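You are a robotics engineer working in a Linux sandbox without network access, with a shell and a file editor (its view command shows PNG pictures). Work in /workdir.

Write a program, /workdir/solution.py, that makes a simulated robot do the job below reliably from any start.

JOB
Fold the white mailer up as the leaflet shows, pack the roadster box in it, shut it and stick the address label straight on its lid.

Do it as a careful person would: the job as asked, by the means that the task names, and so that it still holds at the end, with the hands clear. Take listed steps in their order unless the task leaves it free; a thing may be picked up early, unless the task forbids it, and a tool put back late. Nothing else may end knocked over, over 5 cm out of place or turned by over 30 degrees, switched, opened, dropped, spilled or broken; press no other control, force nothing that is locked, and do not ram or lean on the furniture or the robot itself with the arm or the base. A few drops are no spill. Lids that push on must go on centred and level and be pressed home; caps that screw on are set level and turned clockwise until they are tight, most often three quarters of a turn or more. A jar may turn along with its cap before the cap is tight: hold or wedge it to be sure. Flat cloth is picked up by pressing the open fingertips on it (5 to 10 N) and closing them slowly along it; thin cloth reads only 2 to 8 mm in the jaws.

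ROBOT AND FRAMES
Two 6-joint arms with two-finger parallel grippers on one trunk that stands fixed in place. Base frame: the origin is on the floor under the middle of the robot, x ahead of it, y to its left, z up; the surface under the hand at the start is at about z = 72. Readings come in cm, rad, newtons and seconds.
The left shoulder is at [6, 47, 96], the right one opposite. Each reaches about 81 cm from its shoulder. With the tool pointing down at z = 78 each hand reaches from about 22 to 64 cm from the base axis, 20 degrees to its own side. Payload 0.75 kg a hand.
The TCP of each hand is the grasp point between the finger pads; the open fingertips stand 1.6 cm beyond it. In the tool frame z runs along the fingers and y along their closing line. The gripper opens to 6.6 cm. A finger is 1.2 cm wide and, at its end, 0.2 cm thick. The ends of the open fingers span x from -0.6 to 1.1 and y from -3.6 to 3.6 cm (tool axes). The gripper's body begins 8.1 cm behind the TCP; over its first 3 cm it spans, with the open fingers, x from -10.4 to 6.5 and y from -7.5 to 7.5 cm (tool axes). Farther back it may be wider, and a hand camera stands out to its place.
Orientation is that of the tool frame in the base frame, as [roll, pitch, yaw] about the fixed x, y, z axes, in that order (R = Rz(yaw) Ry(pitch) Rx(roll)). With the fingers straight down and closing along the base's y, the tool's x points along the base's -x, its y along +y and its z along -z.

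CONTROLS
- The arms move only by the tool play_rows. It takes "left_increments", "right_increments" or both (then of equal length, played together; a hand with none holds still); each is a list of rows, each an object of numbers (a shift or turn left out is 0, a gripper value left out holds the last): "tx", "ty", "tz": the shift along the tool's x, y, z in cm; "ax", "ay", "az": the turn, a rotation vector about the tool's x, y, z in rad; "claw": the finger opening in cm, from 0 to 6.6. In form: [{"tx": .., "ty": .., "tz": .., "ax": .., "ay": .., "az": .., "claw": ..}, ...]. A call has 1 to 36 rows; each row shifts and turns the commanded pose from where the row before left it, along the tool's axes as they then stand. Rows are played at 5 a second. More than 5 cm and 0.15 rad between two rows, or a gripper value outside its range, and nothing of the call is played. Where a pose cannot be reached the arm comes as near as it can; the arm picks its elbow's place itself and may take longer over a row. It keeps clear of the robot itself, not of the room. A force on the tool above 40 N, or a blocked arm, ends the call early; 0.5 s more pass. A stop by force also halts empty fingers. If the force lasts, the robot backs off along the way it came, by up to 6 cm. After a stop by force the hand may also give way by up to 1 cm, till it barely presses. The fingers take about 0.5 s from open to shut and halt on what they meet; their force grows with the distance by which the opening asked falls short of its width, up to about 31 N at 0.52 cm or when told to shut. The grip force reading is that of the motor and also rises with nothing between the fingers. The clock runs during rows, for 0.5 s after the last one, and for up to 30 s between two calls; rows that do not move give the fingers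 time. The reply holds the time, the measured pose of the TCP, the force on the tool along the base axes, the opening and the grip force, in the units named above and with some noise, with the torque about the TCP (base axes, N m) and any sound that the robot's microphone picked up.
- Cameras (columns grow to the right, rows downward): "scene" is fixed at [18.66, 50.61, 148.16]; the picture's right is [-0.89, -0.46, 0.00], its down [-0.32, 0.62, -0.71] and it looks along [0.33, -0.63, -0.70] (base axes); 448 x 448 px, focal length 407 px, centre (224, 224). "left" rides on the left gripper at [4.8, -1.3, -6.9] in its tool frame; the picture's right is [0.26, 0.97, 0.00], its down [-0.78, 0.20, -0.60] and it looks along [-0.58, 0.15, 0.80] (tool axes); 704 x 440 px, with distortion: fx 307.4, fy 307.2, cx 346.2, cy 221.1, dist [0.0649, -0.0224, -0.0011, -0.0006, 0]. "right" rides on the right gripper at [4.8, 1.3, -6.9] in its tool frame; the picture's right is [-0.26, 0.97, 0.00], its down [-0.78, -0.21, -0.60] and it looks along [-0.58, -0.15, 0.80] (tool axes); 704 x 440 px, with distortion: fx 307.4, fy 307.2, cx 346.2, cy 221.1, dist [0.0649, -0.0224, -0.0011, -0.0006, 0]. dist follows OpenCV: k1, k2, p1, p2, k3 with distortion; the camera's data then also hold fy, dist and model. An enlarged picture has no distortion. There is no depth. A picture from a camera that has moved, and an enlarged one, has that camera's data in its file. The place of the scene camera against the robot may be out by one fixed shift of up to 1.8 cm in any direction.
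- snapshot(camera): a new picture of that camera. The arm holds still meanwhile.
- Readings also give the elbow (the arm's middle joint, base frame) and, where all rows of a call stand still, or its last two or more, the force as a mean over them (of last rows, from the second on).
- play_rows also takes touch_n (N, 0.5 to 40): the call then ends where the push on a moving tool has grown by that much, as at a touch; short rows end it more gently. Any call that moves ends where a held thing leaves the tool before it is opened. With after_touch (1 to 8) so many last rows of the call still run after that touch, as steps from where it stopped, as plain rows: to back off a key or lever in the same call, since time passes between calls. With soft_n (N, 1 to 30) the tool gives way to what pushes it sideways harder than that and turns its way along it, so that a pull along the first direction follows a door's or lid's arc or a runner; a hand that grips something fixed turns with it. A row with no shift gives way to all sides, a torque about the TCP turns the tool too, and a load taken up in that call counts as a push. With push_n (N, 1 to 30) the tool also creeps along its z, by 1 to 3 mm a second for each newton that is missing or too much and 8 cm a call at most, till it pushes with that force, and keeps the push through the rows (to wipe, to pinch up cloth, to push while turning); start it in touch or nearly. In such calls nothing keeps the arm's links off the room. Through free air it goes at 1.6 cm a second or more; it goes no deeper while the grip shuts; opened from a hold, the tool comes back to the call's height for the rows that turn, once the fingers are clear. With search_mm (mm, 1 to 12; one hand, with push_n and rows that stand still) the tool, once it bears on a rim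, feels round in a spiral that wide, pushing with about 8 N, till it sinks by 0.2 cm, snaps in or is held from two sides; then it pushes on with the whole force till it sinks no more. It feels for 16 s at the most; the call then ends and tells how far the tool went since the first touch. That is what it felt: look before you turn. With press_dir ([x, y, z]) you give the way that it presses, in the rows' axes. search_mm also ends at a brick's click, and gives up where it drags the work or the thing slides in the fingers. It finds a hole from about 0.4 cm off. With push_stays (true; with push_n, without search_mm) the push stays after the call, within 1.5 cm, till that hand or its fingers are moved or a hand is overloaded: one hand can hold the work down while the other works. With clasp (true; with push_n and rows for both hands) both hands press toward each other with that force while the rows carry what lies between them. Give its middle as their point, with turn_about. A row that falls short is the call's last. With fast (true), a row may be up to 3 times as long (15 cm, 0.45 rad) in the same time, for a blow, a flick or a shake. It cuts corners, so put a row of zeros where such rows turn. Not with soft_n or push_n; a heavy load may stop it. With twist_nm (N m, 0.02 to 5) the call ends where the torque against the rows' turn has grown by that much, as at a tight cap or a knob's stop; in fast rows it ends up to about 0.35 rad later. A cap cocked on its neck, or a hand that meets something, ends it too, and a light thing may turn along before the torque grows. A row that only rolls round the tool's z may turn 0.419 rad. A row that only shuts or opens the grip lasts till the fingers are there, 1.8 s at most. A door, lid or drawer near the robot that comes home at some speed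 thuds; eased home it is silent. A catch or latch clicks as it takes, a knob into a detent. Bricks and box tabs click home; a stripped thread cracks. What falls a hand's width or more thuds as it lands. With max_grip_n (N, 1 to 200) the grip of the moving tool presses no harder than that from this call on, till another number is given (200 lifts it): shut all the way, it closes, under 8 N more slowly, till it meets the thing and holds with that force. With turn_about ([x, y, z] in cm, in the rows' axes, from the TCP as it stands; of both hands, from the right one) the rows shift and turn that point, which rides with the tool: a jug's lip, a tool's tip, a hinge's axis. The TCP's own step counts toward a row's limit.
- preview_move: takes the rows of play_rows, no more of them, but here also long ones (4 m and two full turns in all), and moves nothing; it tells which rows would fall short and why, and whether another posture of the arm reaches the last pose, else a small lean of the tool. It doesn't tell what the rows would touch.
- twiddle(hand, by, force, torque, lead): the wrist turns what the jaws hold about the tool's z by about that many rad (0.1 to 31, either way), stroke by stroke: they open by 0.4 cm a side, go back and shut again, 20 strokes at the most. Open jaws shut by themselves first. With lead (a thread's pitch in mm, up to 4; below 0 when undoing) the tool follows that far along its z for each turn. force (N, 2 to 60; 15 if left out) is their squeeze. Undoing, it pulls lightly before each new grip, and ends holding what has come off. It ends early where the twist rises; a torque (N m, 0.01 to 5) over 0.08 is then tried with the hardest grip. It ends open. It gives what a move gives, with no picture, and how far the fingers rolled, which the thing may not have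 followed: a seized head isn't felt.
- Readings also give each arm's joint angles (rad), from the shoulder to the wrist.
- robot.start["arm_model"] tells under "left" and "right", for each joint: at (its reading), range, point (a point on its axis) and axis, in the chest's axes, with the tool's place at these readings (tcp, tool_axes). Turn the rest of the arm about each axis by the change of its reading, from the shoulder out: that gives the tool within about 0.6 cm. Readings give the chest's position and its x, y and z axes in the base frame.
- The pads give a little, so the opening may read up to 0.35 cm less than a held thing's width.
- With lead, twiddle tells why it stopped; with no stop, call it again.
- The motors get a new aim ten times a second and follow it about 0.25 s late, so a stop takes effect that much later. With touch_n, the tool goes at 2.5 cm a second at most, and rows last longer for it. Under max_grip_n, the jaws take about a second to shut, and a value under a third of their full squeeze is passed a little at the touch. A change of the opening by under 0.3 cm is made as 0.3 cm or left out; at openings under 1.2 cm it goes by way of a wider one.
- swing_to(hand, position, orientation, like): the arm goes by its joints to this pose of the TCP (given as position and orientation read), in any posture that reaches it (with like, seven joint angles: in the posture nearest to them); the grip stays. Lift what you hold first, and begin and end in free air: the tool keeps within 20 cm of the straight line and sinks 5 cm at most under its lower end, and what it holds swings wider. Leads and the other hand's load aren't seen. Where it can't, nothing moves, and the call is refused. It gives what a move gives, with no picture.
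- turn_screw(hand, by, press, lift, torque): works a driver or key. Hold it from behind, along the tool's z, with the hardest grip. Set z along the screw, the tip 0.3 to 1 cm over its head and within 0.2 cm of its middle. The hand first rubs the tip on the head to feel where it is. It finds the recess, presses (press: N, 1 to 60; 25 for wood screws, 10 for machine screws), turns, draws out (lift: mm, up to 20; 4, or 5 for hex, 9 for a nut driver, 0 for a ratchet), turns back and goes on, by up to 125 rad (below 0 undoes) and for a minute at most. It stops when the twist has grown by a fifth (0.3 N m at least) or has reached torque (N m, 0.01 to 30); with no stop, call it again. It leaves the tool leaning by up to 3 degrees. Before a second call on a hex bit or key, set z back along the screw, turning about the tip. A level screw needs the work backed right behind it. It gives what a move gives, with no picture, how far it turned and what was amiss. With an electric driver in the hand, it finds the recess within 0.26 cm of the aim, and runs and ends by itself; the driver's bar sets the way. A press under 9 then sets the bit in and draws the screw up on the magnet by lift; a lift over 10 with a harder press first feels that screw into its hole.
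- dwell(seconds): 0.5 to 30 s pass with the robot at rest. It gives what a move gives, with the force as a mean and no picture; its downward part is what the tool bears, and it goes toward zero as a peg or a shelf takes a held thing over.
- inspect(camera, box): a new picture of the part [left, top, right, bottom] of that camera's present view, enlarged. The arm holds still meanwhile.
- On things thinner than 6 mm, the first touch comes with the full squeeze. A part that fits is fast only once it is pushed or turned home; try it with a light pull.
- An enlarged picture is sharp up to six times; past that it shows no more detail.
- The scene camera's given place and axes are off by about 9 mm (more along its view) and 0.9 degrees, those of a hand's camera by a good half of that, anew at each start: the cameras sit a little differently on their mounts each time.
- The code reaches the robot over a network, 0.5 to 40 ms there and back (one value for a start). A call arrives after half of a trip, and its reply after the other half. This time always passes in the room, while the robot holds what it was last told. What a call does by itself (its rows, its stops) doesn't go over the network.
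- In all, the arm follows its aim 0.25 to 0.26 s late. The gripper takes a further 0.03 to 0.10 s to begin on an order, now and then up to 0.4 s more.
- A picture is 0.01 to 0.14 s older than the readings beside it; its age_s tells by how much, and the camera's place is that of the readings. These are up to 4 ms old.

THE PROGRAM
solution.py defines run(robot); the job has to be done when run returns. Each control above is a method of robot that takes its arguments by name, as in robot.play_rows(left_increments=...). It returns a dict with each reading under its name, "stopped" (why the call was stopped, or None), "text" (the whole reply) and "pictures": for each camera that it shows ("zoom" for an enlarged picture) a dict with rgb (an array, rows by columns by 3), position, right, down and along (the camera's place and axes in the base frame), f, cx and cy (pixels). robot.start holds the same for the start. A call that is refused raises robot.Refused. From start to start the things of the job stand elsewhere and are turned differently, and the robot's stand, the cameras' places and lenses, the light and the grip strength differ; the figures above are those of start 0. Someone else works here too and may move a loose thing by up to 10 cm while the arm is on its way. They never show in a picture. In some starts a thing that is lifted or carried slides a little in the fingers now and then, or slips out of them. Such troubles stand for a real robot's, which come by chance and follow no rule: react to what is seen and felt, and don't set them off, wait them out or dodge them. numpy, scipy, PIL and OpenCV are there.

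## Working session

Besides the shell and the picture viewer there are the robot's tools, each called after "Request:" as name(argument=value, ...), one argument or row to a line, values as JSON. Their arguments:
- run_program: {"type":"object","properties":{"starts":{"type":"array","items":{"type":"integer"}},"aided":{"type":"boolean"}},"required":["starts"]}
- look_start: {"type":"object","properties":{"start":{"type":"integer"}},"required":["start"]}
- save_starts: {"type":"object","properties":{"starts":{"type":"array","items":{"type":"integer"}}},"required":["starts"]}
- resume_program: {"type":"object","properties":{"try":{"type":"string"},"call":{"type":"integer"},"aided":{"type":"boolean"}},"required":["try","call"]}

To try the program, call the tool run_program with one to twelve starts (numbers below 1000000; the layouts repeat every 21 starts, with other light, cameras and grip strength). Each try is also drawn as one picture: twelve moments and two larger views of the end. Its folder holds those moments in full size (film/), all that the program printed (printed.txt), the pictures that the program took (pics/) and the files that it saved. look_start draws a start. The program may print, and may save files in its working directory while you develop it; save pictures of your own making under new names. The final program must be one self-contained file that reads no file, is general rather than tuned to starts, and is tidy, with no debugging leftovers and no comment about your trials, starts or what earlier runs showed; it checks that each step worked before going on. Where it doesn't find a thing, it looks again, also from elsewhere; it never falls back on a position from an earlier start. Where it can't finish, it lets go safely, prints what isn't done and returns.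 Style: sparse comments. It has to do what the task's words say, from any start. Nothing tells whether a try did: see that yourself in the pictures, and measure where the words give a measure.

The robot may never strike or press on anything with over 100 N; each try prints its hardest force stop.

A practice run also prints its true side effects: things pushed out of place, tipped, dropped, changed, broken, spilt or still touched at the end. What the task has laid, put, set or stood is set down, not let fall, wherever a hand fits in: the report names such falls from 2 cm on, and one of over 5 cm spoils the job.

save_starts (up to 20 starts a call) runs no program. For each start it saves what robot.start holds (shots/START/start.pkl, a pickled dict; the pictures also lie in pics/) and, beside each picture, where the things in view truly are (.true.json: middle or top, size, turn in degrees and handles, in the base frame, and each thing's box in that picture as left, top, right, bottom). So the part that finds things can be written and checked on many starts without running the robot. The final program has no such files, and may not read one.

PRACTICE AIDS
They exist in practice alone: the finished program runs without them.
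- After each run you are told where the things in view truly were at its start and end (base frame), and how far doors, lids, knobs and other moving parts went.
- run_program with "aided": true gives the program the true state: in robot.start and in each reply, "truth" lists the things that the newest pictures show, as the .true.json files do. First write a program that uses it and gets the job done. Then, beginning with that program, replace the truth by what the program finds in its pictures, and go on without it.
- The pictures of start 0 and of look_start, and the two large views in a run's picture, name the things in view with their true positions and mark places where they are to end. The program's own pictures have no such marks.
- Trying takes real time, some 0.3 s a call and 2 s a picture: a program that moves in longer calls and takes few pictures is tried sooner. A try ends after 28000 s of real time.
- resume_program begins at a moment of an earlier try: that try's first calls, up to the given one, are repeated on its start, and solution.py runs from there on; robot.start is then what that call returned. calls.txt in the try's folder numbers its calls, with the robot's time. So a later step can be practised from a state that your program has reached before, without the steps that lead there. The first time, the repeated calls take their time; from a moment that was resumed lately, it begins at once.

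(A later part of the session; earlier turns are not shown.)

Request:
run_program(
  starts=[88,89,90,91,92,93,94,95,96,97,98,99],
)

```text
start 88: the program ran to its end; ended at 1195 s after 821 calls; force stops 0; side effects: none; picture: runs/168_start88/film.png
truly, at the start (base frame, cm): white mailer middle [37.1, -18.5, 72.1], turned -36.0 degrees; roadster box middle [49.3, 21.7, 73.7], turned 88.0 degrees; white mailer inside top [37.3, -18.1, 72.3], turned -36.0 degrees; address label middle [41.1, -39.3, 79.5], turned -119.0 degrees; label feeder middle [44.9, -41.4, 75.7], turned -119.0 degrees; white mailer right front ear middle [41.4, -30.9, 72.1], turned to -0.0 degrees (shut 90.0, open 0.0); white mailer front wall middle [32.6, -24.6, 72.1], turned to 0.0 degrees (shut 90.0, open 0.0); white mailer right outer wall middle [46.2, -25.1, 72.1], turned to -0.0 degrees (shut 90.0, open 0.0); white mailer right wall top middle [48.4, -26.7, 72.1], turned to 0.0 degrees (shut 90.0, open 0.0); white mailer right inner wall middle [50.6, -28.3, 72.1], turned to 0.0 degrees (shut 90.0, open 0.0); white mailer left lid wing middle [38.5, -0.6, 72.1], turned to 0.0 degrees (shut 90.0, open 0.0); white mailer left back ear middle [32.8, -6.1, 72.1], turned to 0.0 degrees (shut 90.0, open 0.0); white mailer right back ear middle [50.2, -18.7, 72.1], turned to 0.0 degrees (shut 90.0, open 0.0); white mailer lid middle [46.0, -6.2, 72.1], turned to -0.0 degrees (shut 90.0, open 0.0); white mailer left front ear middle [24.0, -18.2, 72.1], turned to -0.0 degrees (shut 90.0, open 0.0); white mailer tuck flap middle [50.2, -0.5, 72.1], turned to 0.0 degrees (shut 90.0, open 0.0)
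truly, at the end (base frame, cm): white mailer inside top [40.2, -1.7, 72.3], turned -91.0 degrees; address label middle [40.1, -3.5, 76.9], turned -91.0 degrees; label feeder middle [44.9, -41.4, 75.7], turned -119.0 degrees; white mailer right wall top middle [39.6, -10.3, 76.9], turned to 92.1 degrees (shut 90.0, open 0.0); white mailer right outer wall middle [39.6, -10.6, 74.6], turned to 89.4 degrees (shut 90.0, open 0.0); white mailer left wall top middle [40.1, 6.8, 77.0], turned to 82.5 degrees (shut 90.0, open 0.0); white mailer right inner wall middle [39.6, -9.9, 74.6], turned to 87.0 degrees (shut 90.0, open 0.0); white mailer right lid wing middle [39.7, -9.5, 75.0], turned to 88.6 degrees (shut 90.0, open 0.0); white mailer left outer wall middle [40.1, 7.1, 74.6], turned to 89.5 degrees (shut 90.0, open 0.0); white mailer left inner wall middle [40.1, 6.4, 74.7], turned to 96.6 degrees (shut 90.0, open 0.0); white mailer left lid wing middle [40.1, 6.0, 75.0], turned to 88.7 degrees (shut 90.0, open 0.0); white mailer front wall middle [34.6, -1.6, 74.5], turned to 89.3 degrees (shut 90.0, open 0.0); white mailer tuck flap middle [34.9, -1.6, 74.4], turned to 88.1 degrees (shut 90.0, open 0.0); white mailer lid middle [39.9, -1.7, 76.7], turned to 91.4 degrees (shut 90.0, open 0.0)
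truly, parts that move: white mailer right front ear turns from 90 (shut) to 0 (open) degrees: -0 at the start, -40.4 to 142.2 on the way, 89.4 at the end; white mailer front wall turns from 90 (shut) to 0 (open) degrees: 0 at the start, 0 to 149.5 on the way, 89.3 at the end; white mailer right outer wall turns from 90 (shut) to 0 (open) degrees: -0 at the start, -0.1 to 90.5 on the way, 89.4 at the end; white mailer right wall top turns from 90 (shut) to 0 (open) degrees: 0 at the start, 0 to 98.7 on the way, 92.1 at the end; white mailer right inner wall turns from 90 (shut) to 0 (open) degrees: 0 at the start, 0 to 101.4 on the way, 87 at the end; white mailer left lid wing turns from 90 (shut) to 0 (open) degrees: 0 at the start, 0 to 164.1 on the way, 88.7 at the end; white mailer left back ear turns from 90 (shut) to 0 (open) degrees: 0 at the start, -3.6 to 143.2 on the way, 89.5 at the end; white mailer right back ear turns from 90 (shut) to 0 (open) degrees: 0 at the start, -0.8 to 142.1 on the way, 89.4 at the end
Trying again: the fingers missed the card

start 89: the program ran to its end; ended at 1063 s after 712 calls; force stops 0; side effects: none; picture: runs/168_start89/film.png
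truly, at the start (base frame, cm): white mailer middle [32.4, -2.4, 72.1], turned -83.0 degrees; roadster box middle [56.9, 15.1, 73.7], turned -73.0 degrees; white mailer inside top [32.8, -2.4, 72.3], turned -83.0 degrees; address label middle [48.8, -32.7, 79.5], turned -107.0 degrees; label feeder middle [52.9, -33.9, 75.7], turned -107.0 degrees; white mailer right inner wall middle [34.3, -19.0, 72.1], turned to 0.0 degrees (shut 90.0, open 0.0); white mailer right back ear middle [41.1, -12.2, 72.1], turned to 0.0 degrees (shut 90.0, open 0.0); white mailer right wall top middle [34.0, -16.3, 72.1], turned to 0.0 degrees (shut 90.0, open 0.0); white mailer right lid wing middle [48.7, -10.0, 72.1], turned to 0.0 degrees (shut 90.0, open 0.0); white mailer right outer wall middle [33.7, -13.6, 72.1], turned to -0.0 degrees (shut 90.0, open 0.0); white mailer right front ear middle [26.2, -14.0, 72.1], turned to -0.0 degrees (shut 90.0, open 0.0); white mailer lid middle [47.4, -0.7, 72.1], turned to -0.0 degrees (shut 90.0, open 0.0); white mailer back wall middle [40.0, -1.5, 72.1], turned to -0.0 degrees (shut 90.0, open 0.0); white mailer tuck flap middle [54.5, 0.1, 72.1], turned to 0.0 degrees (shut 90.0, open 0.0); mailer leaflet middle [81.7, -10.4, 85.3], turned -94.0 degrees; white mailer front wall middle [24.8, -3.3, 72.1], turned to 0.0 degrees (shut 90.0, open 0.0)
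truly, at the end (base frame, cm): white mailer middle [40.0, -0.8, 72.1], turned -91.0 degrees; white mailer inside top [40.4, -0.9, 72.3], turned -91.0 degrees; address label middle [40.3, -3.0, 76.9], turned -91.0 degrees; label feeder middle [52.9, -33.9, 75.7], turned -107.0 degrees; white mailer right wall top middle [39.8, -9.4, 76.9], turned to 92.7 degrees (shut 90.0, open 0.0); white mailer left wall top middle [40.1, 7.7, 77.0], turned to 81.1 degrees (shut 90.0, open 0.0); white mailer right outer wall middle [39.8, -9.7, 74.6], turned to 89.4 degrees (shut 90.0, open 0.0); white mailer right inner wall middle [39.8, -9.0, 74.6], turned to 86.4 degrees (shut 90.0, open 0.0); white mailer right lid wing middle [39.8, -8.6, 75.0], turned to 88.6 degrees (shut 90.0, open 0.0); white mailer left outer wall middle [40.1, 8.0, 74.6], turned to 89.5 degrees (shut 90.0, open 0.0); white mailer left inner wall middle [40.1, 7.3, 74.7], turned to 97.9 degrees (shut 90.0, open 0.0); white mailer left lid wing middle [40.1, 6.9, 75.0], turned to 89.8 degrees (shut 90.0, open 0.0); white mailer front wall middle [34.7, -0.8, 74.5], turned to 89.3 degrees (shut 90.0, open 0.0); white mailer tuck flap middle [35.0, -0.8, 74.4], turned to 88.0 degrees (shut 90.0, open 0.0); white mailer lid middle [40.0, -0.8, 76.7], turned to 91.4 degrees (shut 90.0, open 0.0)
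truly, parts that move: white mailer right inner wall turns from 90 (shut) to 0 (open) degrees: 0 at the start, 0 to 104.7 on the way, 86.4 at the end; white mailer right back ear turns from 90 (shut) to 0 (open) degrees: 0 at the start, -1.3 to 138.9 on the way, 89.4 at the end; white mailer right wall top turns from 90 (shut) to 0 (open) degrees: 0 at the start, 0 to 99.3 on the way, 92.7 at the end; white mailer right lid wing turns from 90 (shut) to 0 (open) degrees: 0 at the start, 0 to 164 on the way, 88.6 at the end; white mailer right outer wall turns from 90 (shut) to 0 (open) degrees: -0 at the start, -0 to 90.5 on the way, 89.4 at the end; white mailer right front ear turns from 90 (shut) to 0 (open) degrees: -0 at the start, -38.9 to 138.5 on the way, 89.4 at the end; white mailer lid turns from 90 (shut) to 0 (open) degrees: -0 at the start, -21.4 to 91.5 on the way, 91.4 at the end; white mailer back wall turns from 90 (shut) to 0 (open) degrees: -0 at the start, -0 to 135.2 on the way, 91.2 at the end

start 90: the program ran to its end; ended at 1090 s after 721 calls; force stops 0; side effects: none; picture: runs/168_start90/film.png
truly, at the start (base frame, cm): white mailer middle [32.4, -4.1, 72.1], turned -51.0 degrees; roadster box middle [53.0, 19.2, 73.7], turned 128.0 degrees; white mailer inside top [32.7, -3.8, 72.3], turned -51.0 degrees; address label middle [40.6, -40.8, 79.5], turned -95.0 degrees; white mailer right front ear middle [33.4, -17.1, 72.1], turned to -0.0 degrees (shut 90.0, open 0.0); white mailer right inner wall middle [43.0, -16.9, 72.1], turned to 0.0 degrees (shut 90.0, open 0.0); white mailer right wall top middle [41.3, -14.9, 72.1], turned to 0.0 degrees (shut 90.0, open 0.0); white mailer right outer wall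 middle [39.6, -12.7, 72.1], turned to -0.0 degrees (shut 90.0, open 0.0); white mailer front wall middle [26.5, -8.9, 72.1], turned to 0.0 degrees (shut 90.0, open 0.0); label feeder middle [44.9, -41.2, 75.7], turned -95.0 degrees; white mailer right back ear middle [45.0, -7.6, 72.1], turned to 0.0 degrees (shut 90.0, open 0.0); white mailer back wall middle [38.3, 0.8, 72.1], turned to -0.0 degrees (shut 90.0, open 0.0); white mailer right lid wing middle [50.2, -1.6, 72.1], turned to 0.0 degrees (shut 90.0, open 0.0); white mailer left front ear middle [19.8, -0.5, 72.1], turned to -0.0 degrees (shut 90.0, open 0.0); white mailer left outer wall middle [25.3, 4.6, 72.1], turned to -0.0 degrees (shut 90.0, open 0.0); white mailer lid middle [44.1, 5.6, 72.1], turned to -0.0 degrees (shut 90.0, open 0.0)
truly, at the end (base frame, cm): white mailer middle [39.5, -0.1, 72.1], turned -89.0 degrees; white mailer inside top [39.9, -0.1, 72.3], turned -89.0 degrees; address label middle [39.8, -2.3, 76.9], turned -88.0 degrees; label feeder middle [44.9, -41.2, 75.7], turned -95.0 degrees; white mailer right wall top middle [39.7, -8.6, 77.0], turned to 89.2 degrees (shut 90.0, open 0.0); white mailer left wall top middle [39.3, 8.4, 77.0], turned to 81.9 degrees (shut 90.0, open 0.0); white mailer right outer wall middle [39.7, -9.0, 74.6], turned to 89.4 degrees (shut 90.0, open 0.0); white mailer left outer wall middle [39.3, 8.7, 74.6], turned to 89.5 degrees (shut 90.0, open 0.0); white mailer right inner wall middle [39.7, -8.3, 74.6], turned to 90.0 degrees (shut 90.0, open 0.0); white mailer right lid wing middle [39.7, -7.8, 75.0], turned to 89.9 degrees (shut 90.0, open 0.0); white mailer left inner wall middle [39.3, 8.0, 74.7], turned to 97.1 degrees (shut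 90.0, open 0.0); white mailer left lid wing middle [39.3, 7.5, 75.0], turned to 92.9 degrees (shut 90.0, open 0.0); white mailer front wall middle [34.2, -0.2, 74.5], turned to 89.4 degrees (shut 90.0, open 0.0); white mailer tuck flap middle [34.5, -0.3, 74.4], turned to 88.0 degrees (shut 90.0, open 0.0); white mailer lid middle [39.6, -0.1, 76.7], turned to 91.4 degrees (shut 90.0, open 0.0)
truly, parts that move: white mailer right front ear turns from 90 (shut) to 0 (open) degrees: -0 at the start, -38.9 to 138.5 on the way, 89.4 at the end; white mailer right inner wall turns from 90 (shut) to 0 (open) degrees: 0 at the start, 0 to 101.6 on the way, 90 at the end; white mailer right wall top turns from 90 (shut) to 0 (open) degrees: 0 at the start, 0 to 99.2 on the way, 89.2 at the end; white mailer right outer wall turns from 90 (shut) to 0 (open) degrees: -0 at the start, -0 to 90.5 on the way, 89.4 at the end; white mailer front wall turns from 90 (shut) to 0 (open) degrees: 0 at the start, 0 to 149.1 on the way, 89.4 at the end; white mailer right back ear turns from 90 (shut) to 0 (open) degrees: 0 at the start, -1.4 to 140.3 on the way, 89.4 at the end; white mailer back wall turns from 90 (shut) to 0 (open) degrees: -0 at the start, -0 to 136.1 on the way, 91.2 at the end; white mailer right lid wing turns from 90 (shut) to 0 (open) degrees: 0 at the start, 0 to 168.9 on the way, 89.9 at the end

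start 91: the program ran to its end; ended at 1068 s after 711 calls; force stops 0; side effects: none; picture: runs/168_start91/film.png
truly, at the start (base frame, cm): white mailer middle [35.3, -5.4, 72.1], turned -106.0 degrees; roadster box middle [43.4, 20.7, 73.7], turned -155.0 degrees; white mailer inside top [35.7, -5.5, 72.3], turned -106.0 degrees; address label middle [39.6, -34.6, 79.5], turned -83.0 degrees; white mailer left front ear middle [31.1, 7.0, 72.1], turned to -0.0 degrees (shut 90.0, open 0.0); white mailer left inner wall middle [40.0, 10.6, 72.1], turned to 0.0 degrees (shut 90.0, open 0.0); white mailer left wall top middle [39.2, 8.0, 72.1], turned to 0.0 degrees (shut 90.0, open 0.0); white mailer left outer wall middle [38.5, 5.4, 72.1], turned to -0.0 degrees (shut 90.0, open 0.0); white mailer left back ear middle [45.5, 2.8, 72.1], turned to 0.0 degrees (shut 90.0, open 0.0); white mailer right outer wall middle [32.2, -16.2, 72.1], turned to -0.0 degrees (shut 90.0, open 0.0); white mailer right wall top middle [31.4, -18.8, 72.1], turned to 0.0 degrees (shut 90.0, open 0.0); white mailer right front ear middle [25.1, -13.6, 72.1], turned to -0.0 degrees (shut 90.0, open 0.0); white mailer front wall middle [28.0, -3.3, 72.1], turned to 0.0 degrees (shut 90.0, open 0.0); white mailer right inner wall middle [30.7, -21.4, 72.1], turned to 0.0 degrees (shut 90.0, open 0.0); white mailer right back ear middle [39.6, -17.8, 72.1], turned to 0.0 degrees (shut 90.0, open 0.0); white mailer back wall middle [42.7, -7.5, 72.1], turned to -0.0 degrees (shut 90.0, open 0.0)
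truly, at the end (base frame, cm): white mailer inside top [40.0, -1.7, 72.3], turned -92.0 degrees; address label middle [39.7, -4.1, 76.9], turned -92.0 degrees; label feeder middle [43.9, -34.1, 75.7], turned -83.0 degrees; white mailer right wall top middle [39.4, -10.2, 76.9], turned to 91.0 degrees (shut 90.0, open 0.0); white mailer right outer wall middle [39.4, -10.5, 74.6], turned to 89.4 degrees (shut 90.0, open 0.0); white mailer left wall top middle [39.9, 6.8, 77.0], turned to 81.9 degrees (shut 90.0, open 0.0); white mailer right inner wall middle [39.4, -9.8, 74.6], turned to 88.2 degrees (shut 90.0, open 0.0); white mailer right lid wing middle [39.4, -9.4, 75.0], turned to 88.6 degrees (shut 90.0, open 0.0); white mailer left outer wall middle [39.9, 7.2, 74.6], turned to 89.5 degrees (shut 90.0, open 0.0); white mailer left inner wall middle [39.8, 6.5, 74.7], turned to 97.2 degrees (shut 90.0, open 0.0); white mailer left lid wing middle [39.8, 6.1, 75.0], turned to 88.7 degrees (shut 90.0, open 0.0); white mailer front wall middle [34.3, -1.5, 74.5], turned to 89.3 degrees (shut 90.0, open 0.0); white mailer tuck flap middle [34.6, -1.6, 74.4], turned to 88.0 degrees (shut 90.0, open 0.0); white mailer lid middle [39.7, -1.7, 76.7], turned to 91.4 degrees (shut 90.0, open 0.0); blue t-shirt middle [51.3, -67.1, 75.2], its own corners (two of the hem, then the upper outer ends) [[43.4, -67.5, 72.1], [50.6, -66.7, 72.1], [56.2, -76.9, 72.1], [45.8, -59.4, 72.1]], the middle of its top edge [59.7, -69.3, 72.5], 21% lying open
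truly, parts that move: white mailer left front ear turns from 90 (shut) to 0 (open) degrees: -0 at the start, -32.1 to 133.8 on the way, 89.4 at the end; white mailer left inner wall turns from 90 (shut) to 0 (open) degrees: 0 at the start, 0 to 108.4 on the way, 97.2 at the end; white mailer left wall top turns from 90 (shut) to 0 (open) degrees: 0 at the start, 0 to 98.7 on the way, 81.9 at the end; white mailer left outer wall turns from 90 (shut) to 0 (open) degrees: -0 at the start, -0 to 90.6 on the way, 89.5 at the end; white mailer left back ear turns from 90 (shut) to 0 (open) degrees: 0 at the start, -4.4 to 136.1 on the way, 89.5 at the end; white mailer right outer wall turns from 90 (shut) to 0 (open) degrees: -0 at the start, -0 to 90.5 on the way, 89.4 at the end; white mailer right wall top turns from 90 (shut) to 0 (open) degrees: 0 at the start, 0 to 99 on the way, 91 at the end; white mailer right front ear turns from 90 (shut) to 0 (open) degrees: -0 at the start, -39 to 136.3 on the way, 89.4 at the end

start 92: the program ran to its end; ended at 1312 s after 899 calls; force stops 0; side effects: none; picture: runs/168_start92/film.png
truly, at the start (base frame, cm): white mailer middle [37.9, -1.5, 72.1], turned -85.0 degrees; roadster box middle [53.6, 31.9, 73.7], turned 41.0 degrees; white mailer inside top [38.3, -1.5, 72.3], turned -85.0 degrees; address label middle [52.9, -34.6, 79.5], turned -79.0 degrees; white mailer right front ear middle [31.3, -12.9, 72.1], turned to -0.0 degrees (shut 90.0, open 0.0); white mailer right outer wall middle [38.9, -12.7, 72.1], turned to -0.0 degrees (shut 90.0, open 0.0); white mailer right wall top middle [39.1, -15.4, 72.1], turned to 0.0 degrees (shut 90.0, open 0.0); white mailer right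 inner wall middle [39.4, -18.1, 72.1], turned to 0.0 degrees (shut 90.0, open 0.0); white mailer left wall top middle [36.6, 12.4, 72.1], turned to 0.0 degrees (shut 90.0, open 0.0); white mailer left outer wall middle [36.9, 9.7, 72.1], turned to -0.0 degrees (shut 90.0, open 0.0); white mailer left inner wall middle [36.4, 15.1, 72.1], turned to 0.0 degrees (shut 90.0, open 0.0); white mailer left front ear middle [29.4, 8.5, 72.1], turned to -0.0 degrees (shut 90.0, open 0.0); white mailer front wall middle [30.3, -2.2, 72.1], turned to 0.0 degrees (shut 90.0, open 0.0); white mailer left back ear middle [44.4, 9.9, 72.1], turned to 0.0 degrees (shut 90.0, open 0.0); white mailer right back ear middle [46.3, -11.5, 72.1], turned to 0.0 degrees (shut 90.0, open 0.0); white mailer back wall middle [45.5, -0.8, 72.1], turned to -0.0 degrees (shut 90.0, open 0.0)
truly, at the end (base frame, cm): white mailer middle [39.9, -0.3, 72.1], turned -92.0 degrees; white mailer inside top [40.3, -0.3, 72.3], turned -92.0 degrees; address label middle [39.7, -2.5, 76.9], turned -93.0 degrees; white mailer right wall top middle [39.5, -8.8, 77.0], turned to 85.9 degrees (shut 90.0, open 0.0); label feeder middle [57.1, -33.7, 75.7], turned -79.0 degrees; white mailer left wall top middle [40.2, 8.2, 77.0], turned to 87.9 degrees (shut 90.0, open 0.0); white mailer right outer wall middle [39.5, -9.2, 74.6], turned to 89.4 degrees (shut 90.0, open 0.0); white mailer right inner wall middle [39.5, -8.5, 74.6], turned to 93.3 degrees (shut 90.0, open 0.0); white mailer left outer wall middle [40.2, 8.5, 74.6], turned to 89.4 degrees (shut 90.0, open 0.0); white mailer right lid wing middle [39.6, -8.0, 75.0], turned to 90.8 degrees (shut 90.0, open 0.0); white mailer left inner wall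 middle [40.2, 7.8, 74.6], turned to 91.2 degrees (shut 90.0, open 0.0); white mailer left lid wing middle [40.2, 7.4, 75.0], turned to 89.2 degrees (shut 90.0, open 0.0); red price sign middle [34.0, -75.0, 73.7], turned -90.0 degrees; white mailer front wall middle [34.6, -0.1, 74.5], turned to 89.3 degrees (shut 90.0, open 0.0); white mailer tuck flap middle [34.9, -0.2, 74.4], turned to 88.0 degrees (shut 90.0, open 0.0); white mailer lid middle [39.9, -0.3, 76.7], turned to 91.4 degrees (shut 90.0, open 0.0)
truly, parts that move: white mailer right front ear turns from 90 (shut) to 0 (open) degrees: -0 at the start, -39.9 to 138.1 on the way, 89.4 at the end; white mailer right outer wall turns from 90 (shut) to 0 (open) degrees: -0 at the start, -0 to 90.5 on the way, 89.4 at the end; white mailer right wall top turns from 90 (shut) to 0 (open) degrees: 0 at the start, 0 to 98.5 on the way, 85.9 at the end; white mailer right inner wall turns from 90 (shut) to 0 (open) degrees: 0 at the start, -0.1 to 107.4 on the way, 93.3 at the end; white mailer left wall top turns from 90 (shut) to 0 (open) degrees: 0 at the start, 0 to 99 on the way, 87.9 at the end; white mailer left outer wall turns from 90 (shut) to 0 (open) degrees: -0 at the start, -0.1 to 90.5 on the way, 89.4 at the end; white mailer left inner wall turns from 90 (shut) to 0 (open) degrees: 0 at the start, 0 to 102.1 on the way, 91.2 at the end; white mailer left front ear turns from 90 (shut) to 0 (open) degrees: -0 at the start, -32.7 to 137.1 on the way, 89.4 at the end
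Trying again: stopped in row 5 (right hand): the arm was blocked; the commanded pose is now the measured one
Trying again: the fingers missed the card
Trying again: the fingers missed the card

start 93: the program ran to its end; ended at 1116 s after 754 calls; force stops 0; side effects: none; picture: runs/168_start93/film.png
truly, at the start (base frame, cm): white mailer middle [33.4, -8.1, 72.1], turned -98.0 degrees; roadster box middle [52.2, 10.1, 73.7], turned -60.0 degrees; white mailer inside top [33.8, -8.2, 72.3], turned -98.0 degrees; address label middle [44.7, -39.5, 79.5], turned -57.0 degrees; label feeder middle [48.2, -37.1, 75.7], turned -57.0 degrees; white mailer right inner wall middle [31.1, -24.6, 72.1], turned to 0.0 degrees (shut 90.0, open 0.0); white mailer right back ear middle [39.4, -19.8, 72.1], turned to 0.0 degrees (shut 90.0, open 0.0); white mailer right wall top middle [31.5, -22.0, 72.1], turned to 0.0 degrees (shut 90.0, open 0.0); white mailer right outer wall middle [31.9, -19.2, 72.1], turned to -0.0 degrees (shut 90.0, open 0.0); white mailer right lid wing middle [47.3, -19.5, 72.1], turned to 0.0 degrees (shut 90.0, open 0.0); white mailer left wall top middle [35.3, 5.8, 72.1], turned to 0.0 degrees (shut 90.0, open 0.0); white mailer left outer wall middle [34.9, 3.0, 72.1], turned to -0.0 degrees (shut 90.0, open 0.0); white mailer left inner wall middle [35.7, 8.4, 72.1], turned to 0.0 degrees (shut 90.0, open 0.0); white mailer left front ear middle [27.4, 3.6, 72.1], turned to -0.0 degrees (shut 90.0, open 0.0); white mailer left back ear middle [42.3, 1.5, 72.1], turned to 0.0 degrees (shut 90.0, open 0.0); white mailer right front ear middle [24.5, -17.7, 72.1], turned to -0.0 degrees (shut 90.0, open 0.0)
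truly, at the end (base frame, cm): white mailer inside top [40.6, -1.2, 72.3], turned -92.0 degrees; address label middle [40.5, -3.6, 76.9], turned -92.0 degrees; label feeder middle [48.2, -37.1, 75.7], turned -57.0 degrees; white mailer right wall top middle [40.0, -9.7, 77.0], turned to 87.1 degrees (shut 90.0, open 0.0); white mailer right outer wall middle [40.0, -10.1, 74.6], turned to 89.4 degrees (shut 90.0, open 0.0); white mailer left wall top middle [40.5, 7.3, 77.0], turned to 82.7 degrees (shut 90.0, open 0.0); white mailer right inner wall middle [40.0, -9.4, 74.6], turned to 92.1 degrees (shut 90.0, open 0.0); white mailer right lid wing middle [40.0, -9.0, 75.0], turned to 88.6 degrees (shut 90.0, open 0.0); white mailer left outer wall middle [40.5, 7.6, 74.6], turned to 89.4 degrees (shut 90.0, open 0.0); white mailer left inner wall middle [40.5, 6.9, 74.7], turned to 96.4 degrees (shut 90.0, open 0.0); white mailer left lid wing middle [40.5, 6.5, 75.0], turned to 90.7 degrees (shut 90.0, open 0.0); white mailer front wall middle [35.0, -1.1, 74.5], turned to 89.4 degrees (shut 90.0, open 0.0); white mailer tuck flap middle [35.3, -1.1, 74.4], turned to 88.0 degrees (shut 90.0, open 0.0); white mailer lid middle [40.3, -1.2, 76.7], turned to 91.4 degrees (shut 90.0, open 0.0)
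truly, parts that move: white mailer right inner wall turns from 90 (shut) to 0 (open) degrees: 0 at the start, 0 to 108 on the way, 92.1 at the end; white mailer right back ear turns from 90 (shut) to 0 (open) degrees: 0 at the start, -1.1 to 139.7 on the way, 89.4 at the end; white mailer right wall top turns from 90 (shut) to 0 (open) degrees: 0 at the start, 0 to 98.4 on the way, 87.1 at the end; white mailer right outer wall turns from 90 (shut) to 0 (open) degrees: -0 at the start, -0 to 90.5 on the way, 89.4 at the end; white mailer right lid wing turns from 90 (shut) to 0 (open) degrees: 0 at the start, 0 to 165.4 on the way, 88.6 at the end; white mailer left wall top turns from 90 (shut) to 0 (open) degrees: 0 at the start, 0 to 98.4 on the way, 82.7 at the end; white mailer left outer wall turns from 90 (shut) to 0 (open) degrees: -0 at the start, -0.1 to 90.5 on the way, 89.4 at the end; white mailer left inner wall turns from 90 (shut) to 0 (open) degrees: 0 at the start, 0 to 110.2 on the way, 96.4 at the end
Trying again: the roadster box is not held

start 94: the program ran to its end; ended at 599 s after 437 calls; force stops 1, the hardest at 40 N; side effects: none; picture: runs/168_start94/film.png
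truly, at the start (base frame, cm): white mailer middle [42.3, -16.0, 72.1], turned -102.0 degrees; roadster box middle [48.9, 16.5, 73.7], turned -46.0 degrees; white mailer inside top [42.7, -16.1, 72.3], turned -102.0 degrees; address label middle [53.9, -44.5, 79.5], turned -69.0 degrees; white mailer left front ear middle [37.1, -3.9, 72.1], turned to -0.0 degrees (shut 90.0, open 0.0); white mailer left inner wall middle [45.6, 0.3, 72.1], turned to 0.0 degrees (shut 90.0, open 0.0); white mailer left wall top middle [45.1, -2.3, 72.1], turned to 0.0 degrees (shut 90.0, open 0.0); white mailer left outer wall middle [44.5, -5.0, 72.1], turned to -0.0 degrees (shut 90.0, open 0.0); white mailer right inner wall middle [39.0, -32.3, 72.1], turned to 0.0 degrees (shut 90.0, open 0.0); white mailer right wall top middle [39.5, -29.7, 72.1], turned to 0.0 degrees (shut 90.0, open 0.0); label feeder middle [57.9, -43.0, 75.7], turned -69.0 degrees; white mailer right outer wall middle [40.0, -27.0, 72.1], turned to -0.0 degrees (shut 90.0, open 0.0); white mailer front wall middle [34.8, -14.5, 72.1], turned to 0.0 degrees (shut 90.0, open 0.0); white mailer right back ear middle [47.5, -28.0, 72.1], turned to 0.0 degrees (shut 90.0, open 0.0); white mailer left back ear middle [51.8, -7.0, 72.1], turned to 0.0 degrees (shut 90.0, open 0.0); white mailer right front ear middle [32.8, -25.0, 72.1], turned to -0.0 degrees (shut 90.0, open 0.0)
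truly, at the end (base frame, cm): white mailer middle [34.7, 9.6, 72.5], turned -86.0 degrees; roadster box middle [56.0, 21.4, 73.7], turned -84.0 degrees; white mailer inside top [35.1, 9.7, 72.7], turned -86.0 degrees; address label middle [53.9, -44.5, 79.5], turned -69.0 degrees; white mailer left inner wall middle [33.5, 26.3, 72.6], turned to 1.0 degrees (shut 90.0, open 0.0); white mailer left front ear middle [28.6, 20.0, 74.4], turned to 3.7 degrees (shut 90.0, open 0.0); white mailer left wall top middle [33.7, 23.6, 72.5], turned to 0.9 degrees (shut 90.0, open 0.0); white mailer left outer wall middle [33.9, 20.9, 72.5], turned to 0.2 degrees (shut 90.0, open 0.0); white mailer left back ear middle [41.4, 20.9, 73.1], turned to -0.4 degrees (shut 90.0, open 0.0); white mailer front wall middle [29.3, 9.2, 74.5], turned to 88.1 degrees (shut 90.0, open 0.0); white mailer left lid wing middle [49.1, 20.2, 74.5], turned to 0.1 degrees (shut 90.0, open 0.0); label feeder middle [57.9, -43.0, 75.7], turned -69.0 degrees; white mailer right inner wall middle [35.9, -6.8, 74.0], turned to 0.6 degrees (shut 90.0, open 0.0); white mailer back wall middle [42.4, 10.2, 73.1], turned to 2.2 degrees (shut 90.0, open 0.0); white mailer right wall top middle [35.7, -4.2, 73.4], turned to 3.6 degrees (shut 90.0, open 0.0); white mailer lid middle [49.7, 10.8, 74.4], turned to 6.3 degrees (shut 90.0, open 0.0)
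truly, parts that move: white mailer left front ear turns from 90 (shut) to 0 (open) degrees: -0 at the start, -33.1 to 67.2 on the way, 3.7 at the end; white mailer left inner wall turns from 90 (shut) to 0 (open) degrees: 0 at the start, 0 to 1.2 on the way, 1 at the end; white mailer left wall top turns from 90 (shut) to 0 (open) degrees: 0 at the start, 0 to 1.2 on the way, 0.9 at the end; white mailer left outer wall turns from 90 (shut) to 0 (open) degrees: -0 at the start, -0.2 to 0.5 on the way, 0.2 at the end; white mailer right inner wall turns from 90 (shut) to 0 (open) degrees: 0 at the start, 0 to 0.6 on the way, 0.6 at the end; white mailer right wall top turns from 90 (shut) to 0 (open) degrees: 0 at the start, 0 to 3.6 on the way, 3.6 at the end; white mailer right outer wall turns from 90 (shut) to 0 (open) degrees: -0 at the start, -0.1 to 23.4 on the way, 9.6 at the end; white mailer front wall turns from 90 (shut) to 0 (open) degrees: 0 at the start, 0 to 149.5 on the way, 88.1 at the end
Trying again: stopped in row 8 (right hand): the force on the tool passed its limit at 40 N (the readings are from after the stop); the commanded pose is now the measured one
Trying again: the fingers missed the card
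Trying again: the fingers missed the card
Trying again: the fingers missed the card
Trying again: the fingers missed the card
Trying again: the fingers missed the card
Not done: raise the back wall; lock the left side; lock the right side; pack the box; fold the left wing; fold the right wing; shut the lid; move the parcel within reach; stick the label on; press the label down straight

start 95: the program ran to its end; ended at 1130 s after 748 calls; force stops 0; side effects: none; picture: runs/168_start95/film.png
truly, at the start (base frame, cm): white mailer middle [26.9, -10.2, 72.1], turned -89.0 degrees; roadster box middle [52.7, 8.4, 73.7], turned 157.0 degrees; white mailer inside top [27.3, -10.2, 72.3], turned -89.0 degrees; address label middle [46.2, -38.1, 79.5], turned -91.0 degrees; white mailer left back ear middle [34.2, 0.7, 72.1], turned to 0.0 degrees (shut 90.0, open 0.0); white mailer left lid wing middle [42.0, -0.5, 72.1], turned to 0.0 degrees (shut 90.0, open 0.0); white mailer left wall top middle [26.7, 3.8, 72.1], turned to 0.0 degrees (shut 90.0, open 0.0); white mailer left outer wall middle [26.7, 1.1, 72.1], turned to -0.0 degrees (shut 90.0, open 0.0); white mailer left inner wall middle [26.6, 6.5, 72.1], turned to 0.0 degrees (shut 90.0, open 0.0); label feeder middle [50.5, -38.2, 75.7], turned -91.0 degrees; white mailer back wall middle [34.6, -10.0, 72.1], turned to -0.0 degrees (shut 90.0, open 0.0); white mailer lid middle [42.1, -9.9, 72.1], turned to -0.0 degrees (shut 90.0, open 0.0); white mailer left front ear middle [19.2, 0.4, 72.1], turned to -0.0 degrees (shut 90.0, open 0.0); white mailer tuck flap middle [49.2, -9.8, 72.1], turned to 0.0 degrees (shut 90.0, open 0.0); white mailer right inner wall middle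 [27.3, -26.8, 72.1], turned to 0.0 degrees (shut 90.0, open 0.0); white mailer front wall middle [19.3, -10.3, 72.1], turned to 0.0 degrees (shut 90.0, open 0.0)
truly, at the end (base frame, cm): white mailer middle [39.4, -0.6, 72.1], turned -90.0 degrees; white mailer inside top [39.8, -0.6, 72.3], turned -90.0 degrees; address label middle [40.0, -2.8, 76.9], turned -90.0 degrees; label feeder middle [50.5, -38.2, 75.7], turned -91.0 degrees; white mailer left wall top middle [39.4, 7.9, 77.0], turned to 81.3 degrees (shut 90.0, open 0.0); white mailer right wall top middle [39.5, -9.1, 76.9], turned to 91.6 degrees (shut 90.0, open 0.0); white mailer right outer wall middle [39.5, -9.4, 74.6], turned to 89.4 degrees (shut 90.0, open 0.0); white mailer left outer wall middle [39.4, 8.3, 74.6], turned to 89.5 degrees (shut 90.0, open 0.0); white mailer left inner wall middle [39.4, 7.6, 74.7], turned to 97.8 degrees (shut 90.0, open 0.0); white mailer right inner wall middle [39.4, -8.7, 74.6], turned to 87.5 degrees (shut 90.0, open 0.0); white mailer right lid wing middle [39.5, -8.3, 75.0], turned to 88.6 degrees (shut 90.0, open 0.0); white mailer left lid wing middle [39.4, 7.1, 75.0], turned to 91.6 degrees (shut 90.0, open 0.0); white mailer front wall middle [34.2, -0.6, 74.5], turned to 89.3 degrees (shut 90.0, open 0.0); white mailer tuck flap middle [34.5, -0.6, 74.4], turned to 88.1 degrees (shut 90.0, open 0.0); white mailer lid middle [39.5, -0.6, 76.7], turned to 91.4 degrees (shut 90.0, open 0.0)
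truly, parts that move: white mailer left back ear turns from 90 (shut) to 0 (open) degrees: 0 at the start, -5.8 to 136.4 on the way, 89.5 at the end; white mailer left lid wing turns from 90 (shut) to 0 (open) degrees: 0 at the start, -0.6 to 171 on the way, 91.6 at the end; white mailer left wall top turns from 90 (shut) to 0 (open) degrees: 0 at the start, 0 to 98.4 on the way, 81.3 at the end; white mailer left outer wall turns from 90 (shut) to 0 (open) degrees: -0 at the start, -0.1 to 90.6 on the way, 89.5 at the end; white mailer left inner wall turns from 90 (shut) to 0 (open) degrees: 0 at the start, 0 to 111.6 on the way, 97.8 at the end; white mailer back wall turns from 90 (shut) to 0 (open) degrees: -0 at the start, -0 to 135 on the way, 91.2 at the end; white mailer lid turns from 90 (shut) to 0 (open) degrees: -0 at the start, -18.1 to 91.5 on the way, 91.4 at the end; white mailer left front ear turns from 90 (shut) to 0 (open) degrees: -0 at the start, -21.3 to 133.5 on the way, 89.4 at the end

start 96: the program ran to its end; ended at 1177 s after 794 calls; force stops 0; side effects: none; picture: runs/168_start96/film.png
truly, at the start (base frame, cm): white mailer middle [32.0, -13.7, 72.1], turned -61.0 degrees; roadster box middle [47.3, 10.9, 73.7], turned -115.0 degrees; white mailer inside top [32.3, -13.5, 72.3], turned -61.0 degrees; address label middle [43.4, -47.8, 79.5], turned -92.0 degrees; label feeder middle [47.7, -47.9, 75.7], turned -92.0 degrees; white mailer right inner wall middle [40.1, -28.3, 72.1], turned to 0.0 degrees (shut 90.0, open 0.0); white mailer right wall top middle [38.8, -25.9, 72.1], turned to 0.0 degrees (shut 90.0, open 0.0); white mailer right front ear middle [30.7, -26.8, 72.1], turned to -0.0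 degrees (shut 90.0, open 0.0); white mailer right outer wall middle [37.5, -23.5, 72.1], turned to -0.0 degrees (shut 90.0, open 0.0); white mailer right back ear middle [43.8, -19.4, 72.1], turned to 0.0 degrees (shut 90.0, open 0.0); white mailer right lid wing middle [49.9, -14.4, 72.1], turned to 0.0 degrees (shut 90.0, open 0.0); white mailer front wall middle [25.3, -17.5, 72.1], turned to 0.0 degrees (shut 90.0, open 0.0); white mailer back wall middle [38.6, -10.0, 72.1], turned to -0.0 degrees (shut 90.0, open 0.0); white mailer lid middle [45.2, -6.3, 72.1], turned to -0.0 degrees (shut 90.0, open 0.0)
truly, at the end (base frame, cm): white mailer middle [40.1, -0.7, 72.1], turned -89.0 degrees; white mailer inside top [40.5, -0.7, 72.3], turned -89.0 degrees; address label middle [40.5, -3.1, 76.9], turned -90.0 degrees; label feeder middle [47.7, -47.9, 75.7], turned -92.0 degrees; white mailer right wall top middle [40.2, -9.2, 77.0], turned to 87.2 degrees (shut 90.0, open 0.0); white mailer right front ear middle [37.2, -9.3, 74.4], turned to 89.4 degrees (shut 90.0, open 0.0); white mailer left wall top middle [40.0, 7.8, 77.0], turned to 83.0 degrees (shut 90.0, open 0.0); white mailer right outer wall middle [40.2, -9.6, 74.6], turned to 89.4 degrees (shut 90.0, open 0.0); white mailer right inner wall middle [40.2, -8.9, 74.6], turned to 91.9 degrees (shut 90.0, open 0.0); white mailer right lid wing middle [40.2, -8.5, 75.0], turned to 88.6 degrees (shut 90.0, open 0.0); white mailer left outer wall middle [40.0, 8.1, 74.6], turned to 89.4 degrees (shut 90.0, open 0.0); white mailer left inner wall middle [40.0, 7.4, 74.7], turned to 96.1 degrees (shut 90.0, open 0.0); white mailer left lid wing middle [40.0, 7.0, 75.0], turned to 88.7 degrees (shut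 90.0, open 0.0); white mailer front wall middle [34.8, -0.8, 74.5], turned to 89.4 degrees (shut 90.0, open 0.0); white mailer tuck flap middle [35.1, -0.8, 74.4], turned to 88.0 degrees (shut 90.0, open 0.0); white mailer lid middle [40.1, -0.7, 76.7], turned to 91.4 degrees (shut 90.0, open 0.0)
truly, parts that move: white mailer right inner wall turns from 90 (shut) to 0 (open) degrees: 0 at the start, 0 to 109.1 on the way, 91.9 at the end; white mailer right wall top turns from 90 (shut) to 0 (open) degrees: 0 at the start, 0 to 98.7 on the way, 87.2 at the end; white mailer right front ear turns from 90 (shut) to 0 (open) degrees: -0 at the start, -39 to 136.7 on the way, 89.4 at the end; white mailer right outer wall turns from 90 (shut) to 0 (open) degrees: -0 at the start, -0.1 to 90.5 on the way, 89.4 at the end; white mailer right back ear turns from 90 (shut) to 0 (open) degrees: 0 at the start, -1.3 to 138.1 on the way, 89.4 at the end; white mailer right lid wing turns from 90 (shut) to 0 (open) degrees: 0 at the start, -3.9 to 164.4 on the way, 88.6 at the end; white mailer front wall turns from 90 (shut) to 0 (open) degrees: 0 at the start, 0 to 149.1 on the way, 89.4 at the end; white mailer back wall turns from 90 (shut) to 0 (open) degrees: -0 at the start, -0 to 135.1 on the way, 91.2 at the end

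start 97: the program ran to its end; ended at 1202 s after 810 calls; force stops 0; side effects: none; picture: runs/168_start97/film.png
truly, at the start (base frame, cm): white mailer middle [31.1, -15.9, 72.1], turned -109.0 degrees; roadster box middle [44.9, 9.9, 73.7], turned -139.0 degrees; white mailer inside top [31.4, -16.0, 72.3], turned -109.0 degrees; address label middle [44.1, -47.3, 79.5], turned -79.0 degrees; white mailer left front ear middle [27.5, -3.2, 72.1], turned to -0.0 degrees (shut 90.0, open 0.0); white mailer left wall top middle [35.6, -2.6, 72.1], turned to 0.0 degrees (shut 90.0, open 0.0); white mailer left outer wall middle [34.7, -5.2, 72.1], turned to -0.0 degrees (shut 90.0, open 0.0); white mailer left inner wall middle [36.5, -0.1, 72.1], turned to 0.0 degrees (shut 90.0, open 0.0); white mailer front wall middle [23.9, -13.4, 72.1], turned to 0.0 degrees (shut 90.0, open 0.0); white mailer right back ear middle [34.7, -28.5, 72.1], turned to 0.0 degrees (shut 90.0, open 0.0); white mailer left back ear middle [41.7, -8.1, 72.1], turned to 0.0 degrees (shut 90.0, open 0.0); white mailer right lid wing middle [42.4, -29.7, 72.1], turned to 0.0 degrees (shut 90.0, open 0.0); white mailer right inner wall middle [25.6, -31.6, 72.1], turned to 0.0 degrees (shut 90.0, open 0.0); white mailer right wall top middle [26.5, -29.1, 72.1], turned to 0.0 degrees (shut 90.0, open 0.0); white mailer right outer wall middle [27.4, -26.5, 72.1], turned to -0.0 degrees (shut 90.0, open 0.0); white mailer back wall middle [38.3, -18.4, 72.1], turned to -0.0 degrees (shut 90.0, open 0.0)
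truly, at the end (base frame, cm): white mailer middle [39.8, -1.3, 72.1], turned -92.0 degrees; white mailer inside top [40.2, -1.3, 72.3], turned -92.0 degrees; address label middle [40.2, -3.5, 76.9], turned -92.0 degrees; label feeder middle [48.4, -46.5, 75.7], turned -79.0 degrees; white mailer right wall top middle [39.5, -9.8, 77.0], turned to 89.8 degrees (shut 90.0, open 0.0); white mailer right outer wall middle [39.5, -10.1, 74.6], turned to 89.4 degrees (shut 90.0, open 0.0); white mailer left wall top middle [40.2, 7.2, 77.0], turned to 81.9 degrees (shut 90.0, open 0.0); white mailer right inner wall middle [39.5, -9.4, 74.6], turned to 89.4 degrees (shut 90.0, open 0.0); white mailer right lid wing middle [39.5, -9.0, 75.0], turned to 88.6 degrees (shut 90.0, open 0.0); white mailer left outer wall middle [40.2, 7.6, 74.6], turned to 89.5 degrees (shut 90.0, open 0.0); white mailer left inner wall middle [40.1, 6.8, 74.7], turned to 97.2 degrees (shut 90.0, open 0.0); white mailer left lid wing middle [40.1, 6.4, 75.0], turned to 90.9 degrees (shut 90.0, open 0.0); white mailer front wall middle [34.6, -1.1, 74.5], turned to 89.3 degrees (shut 90.0, open 0.0); white mailer tuck flap middle [34.9, -1.1, 74.4], turned to 87.9 degrees (shut 90.0, open 0.0); white mailer lid middle [39.9, -1.3, 76.7], turned to 91.5 degrees (shut 90.0, open 0.0)
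truly, parts that move: white mailer left front ear turns from 90 (shut) to 0 (open) degrees: -0 at the start, -33.3 to 135 on the way, 89.4 at the end; white mailer left wall top turns from 90 (shut) to 0 (open) degrees: 0 at the start, 0 to 98.4 on the way, 81.9 at the end; white mailer left outer wall turns from 90 (shut) to 0 (open) degrees: -0 at the start, -0.1 to 90.5 on the way, 89.5 at the end; white mailer left inner wall turns from 90 (shut) to 0 (open) degrees: 0 at the start, 0 to 112.1 on the way, 97.2 at the end; white mailer front wall turns from 90 (shut) to 0 (open) degrees: 0 at the start, 0 to 149.4 on the way, 89.3 at the end; white mailer right back ear turns from 90 (shut) to 0 (open) degrees: 0 at the start, -1.4 to 139.4 on the way, 89.4 at the end; white mailer left back ear turns from 90 (shut) to 0 (open) degrees: 0 at the start, -6.1 to 141 on the way, 89.5 at the end; white mailer right lid wing turns from 90 (shut) to 0 (open) degrees: 0 at the start, -3 to 164.2 on the way, 88.6 at the end

start 98: the program ran to its end; ended at 1167 s after 777 calls; force stops 0; side effects: none; picture: runs/168_start98/film.png
truly, at the start (base frame, cm): white mailer middle [37.0, -9.2, 72.1], turned -65.0 degrees; roadster box middle [54.9, 23.5, 73.7], turned 81.0 degrees; white mailer inside top [37.4, -9.1, 72.3], turned -65.0 degrees; address label middle [58.7, -35.1, 79.5], turned -58.0 degrees; white mailer right front ear middle [34.6, -22.1, 72.1], turned to -0.0 degrees (shut 90.0, open 0.0); white mailer left inner wall middle [30.1, 5.9, 72.1], turned to 0.0 degrees (shut 90.0, open 0.0); white mailer left wall top middle [31.2, 3.5, 72.1], turned to 0.0 degrees (shut 90.0, open 0.0); white mailer left back ear middle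 [39.4, 3.7, 72.1], turned to 0.0 degrees (shut 90.0, open 0.0); white mailer right outer wall middle [41.7, -19.5, 72.1], turned to -0.0 degrees (shut 90.0, open 0.0); white mailer left outer wall middle [32.3, 1.0, 72.1], turned to -0.0 degrees (shut 90.0, open 0.0); white mailer right wall top middle [42.8, -21.9, 72.1], turned to 0.0 degrees (shut 90.0, open 0.0); white mailer right inner wall middle [43.9, -24.4, 72.1], turned to 0.0 degrees (shut 90.0, open 0.0); white mailer front wall middle [30.1, -12.4, 72.1], turned to 0.0 degrees (shut 90.0, open 0.0); white mailer left lid wing middle [47.0, 5.7, 72.1], turned to 0.0 degrees (shut 90.0, open 0.0); white mailer left front ear middle [25.7, -2.6, 72.1], turned to -0.0 degrees (shut 90.0, open 0.0); white mailer right back ear middle [48.3, -15.9, 72.1], turned to 0.0 degrees (shut 90.0, open 0.0)
truly, at the end (base frame, cm): white mailer middle [39.6, -0.9, 72.1], turned -92.0 degrees; white mailer inside top [40.0, -0.9, 72.3], turned -92.0 degrees; address label middle [39.8, -3.2, 76.9], turned -92.0 degrees; white mailer right wall top middle [39.3, -9.4, 77.0], turned to 89.7 degrees (shut 90.0, open 0.0); white mailer left wall top middle [39.9, 7.6, 77.0], turned to 82.7 degrees (shut 90.0, open 0.0); white mailer right outer wall middle [39.3, -9.7, 74.6], turned to 89.4 degrees (shut 90.0, open 0.0); white mailer right inner wall middle [39.3, -9.0, 74.6], turned to 89.4 degrees (shut 90.0, open 0.0); white mailer right lid wing middle [39.3, -8.6, 75.0], turned to 90.6 degrees (shut 90.0, open 0.0); white mailer left outer wall middle [39.9, 8.0, 74.6], turned to 89.4 degrees (shut 90.0, open 0.0); white mailer left inner wall middle [39.9, 7.3, 74.7], turned to 96.4 degrees (shut 90.0, open 0.0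); white mailer left lid wing middle [39.9, 6.8, 75.0], turned to 90.9 degrees (shut 90.0, open 0.0); label feeder middle [62.4, -32.8, 75.7], turned -58.0 degrees; red price sign middle [29.0, -75.0, 73.7], turned -90.0 degrees; blue t-shirt middle [56.3, -62.1, 75.2], its own corners (two of the hem, then the upper outer ends) [[48.4, -62.5, 72.1], [55.6, -61.7, 72.1], [61.2, -71.9, 72.1], [50.8, -54.4, 72.1]], the middle of its top edge [64.7, -64.3, 72.5], 21% lying open; green size sign middle [37.0, -75.0, 73.7], turned -90.0 degrees; white mailer front wall middle [34.3, -0.7, 74.5], turned to 89.3 degrees (shut 90.0, open 0.0)
truly, parts that move: white mailer right front ear turns from 90 (shut) to 0 (open) degrees: -0 at the start, -40.1 to 137.7 on the way, 89.4 at the end; white mailer left inner wall turns from 90 (shut) to 0 (open) degrees: 0 at the start, 0 to 110.7 on the way, 96.4 at the end; white mailer left wall top turns from 90 (shut) to 0 (open) degrees: 0 at the start, 0 to 99 on the way, 82.7 at the end; white mailer left back ear turns from 90 (shut) to 0 (open) degrees: 0 at the start, -6.2 to 143.1 on the way, 89.5 at the end; white mailer right outer wall turns from 90 (shut) to 0 (open) degrees: -0 at the start, -0.1 to 90.5 on the way, 89.4 at the end; white mailer left outer wall turns from 90 (shut) to 0 (open) degrees: -0 at the start, -0.1 to 90.6 on the way, 89.4 at the end; white mailer right wall top turns from 90 (shut) to 0 (open) degrees: 0 at the start, 0 to 99.4 on the way, 89.7 at the end; white mailer right inner wall turns from 90 (shut) to 0 (open) degrees: 0 at the start, 0 to 105.6 on the way, 89.4 at the end

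start 99: the program ran to its end; ended at 1150 s after 768 calls; force stops 0; side effects: none; picture: runs/168_start99/film.png
truly, at the start (base frame, cm): white mailer middle [41.5, -11.1, 72.1], turned -124.0 degrees; roadster box middle [55.5, 18.3, 73.7], turned 58.0 degrees; white mailer inside top [41.9, -11.3, 72.3], turned -124.0 degrees; address label middle [55.8, -44.5, 79.5], turned -83.0 degrees; white mailer right back ear middle [41.8, -24.2, 72.1], turned to 0.0 degrees (shut 90.0, open 0.0); white mailer right wall top middle [33.7, -22.7, 72.1], turned to 0.0 degrees (shut 90.0, open 0.0); white mailer right inner wall middle [32.2, -24.9, 72.1], turned to 0.0 degrees (shut 90.0, open 0.0); white mailer right lid wing middle [48.9, -27.4, 72.1], turned to 0.0 degrees (shut 90.0, open 0.0); white mailer right outer wall middle [35.2, -20.4, 72.1], turned to -0.0 degrees (shut 90.0, open 0.0); white mailer left front ear middle [41.3, 2.0, 72.1], turned to -0.0 degrees (shut 90.0, open 0.0); white mailer front wall middle [35.2, -6.8, 72.1], turned to 0.0 degrees (shut 90.0, open 0.0); white mailer back wall middle [47.9, -15.4, 72.1], turned to -0.0 degrees (shut 90.0, open 0.0); white mailer left outer wall middle [47.8, -1.8, 72.1], turned to -0.0 degrees (shut 90.0, open 0.0); white mailer lid middle [54.1, -19.6, 72.1], turned to -0.0 degrees (shut 90.0, open 0.0); white mailer right front ear middle [29.3, -15.8, 72.1], turned to -0.0 degrees (shut 90.0, open 0.0); white mailer left wall top middle [49.3, 0.5, 72.1], turned to 0.0 degrees (shut 90.0, open 0.0)
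truly, at the end (base frame, cm): white mailer middle [39.8, -0.5, 72.1], turned -91.0 degrees; white mailer inside top [40.2, -0.5, 72.3], turned -91.0 degrees; address label middle [39.9, -2.6, 76.9], turned -91.0 degrees; white mailer right wall top middle [39.7, -9.0, 77.0], turned to 88.4 degrees (shut 90.0, open 0.0); white mailer left wall top middle [40.0, 8.0, 77.0], turned to 82.7 degrees (shut 90.0, open 0.0); white mailer right outer wall middle [39.7, -9.3, 74.6], turned to 89.4 degrees (shut 90.0, open 0.0); white mailer left outer wall middle [40.0, 8.4, 74.6], turned to 89.4 degrees (shut 90.0, open 0.0); white mailer right inner wall middle [39.7, -8.6, 74.6], turned to 90.7 degrees (shut 90.0, open 0.0); white mailer right lid wing middle [39.8, -8.2, 75.0], turned to 88.6 degrees (shut 90.0, open 0.0); white mailer left inner wall middle [40.0, 7.7, 74.7], turned to 96.3 degrees (shut 90.0, open 0.0); white mailer left lid wing middle [40.0, 7.3, 75.0], turned to 88.7 degrees (shut 90.0, open 0.0); label feeder middle [60.1, -43.9, 75.7], turned -83.0 degrees; white mailer front wall middle [34.6, -0.4, 74.5], turned to 89.3 degrees (shut 90.0, open 0.0); white mailer tuck flap middle [34.9, -0.4, 74.4], turned to 88.0 degrees (shut 90.0, open 0.0)
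truly, parts that move: white mailer right back ear turns from 90 (shut) to 0 (open) degrees: 0 at the start, -1 to 138.3 on the way, 89.4 at the end; white mailer right wall top turns from 90 (shut) to 0 (open) degrees: 0 at the start, 0 to 99.5 on the way, 88.4 at the end; white mailer right inner wall turns from 90 (shut) to 0 (open) degrees: 0 at the start, 0 to 108 on the way, 90.7 at the end; white mailer right lid wing turns from 90 (shut) to 0 (open) degrees: 0 at the start, -2.9 to 164.8 on the way, 88.6 at the end; white mailer right outer wall turns from 90 (shut) to 0 (open) degrees: -0 at the start, -0 to 90.5 on the way, 89.4 at the end; white mailer left front ear turns from 90 (shut) to 0 (open) degrees: -0 at the start, -30.8 to 136.1 on the way, 89.4 at the end; white mailer front wall turns from 90 (shut) to 0 (open) degrees: 0 at the start, 0 to 149.1 on the way, 89.3 at the end; white mailer back wall turns from 90 (shut) to 0 (open) degrees: -0 at the start, -0 to 134.9 on the way, 91.2 at the end
Trying again: the left hand did not get there
```

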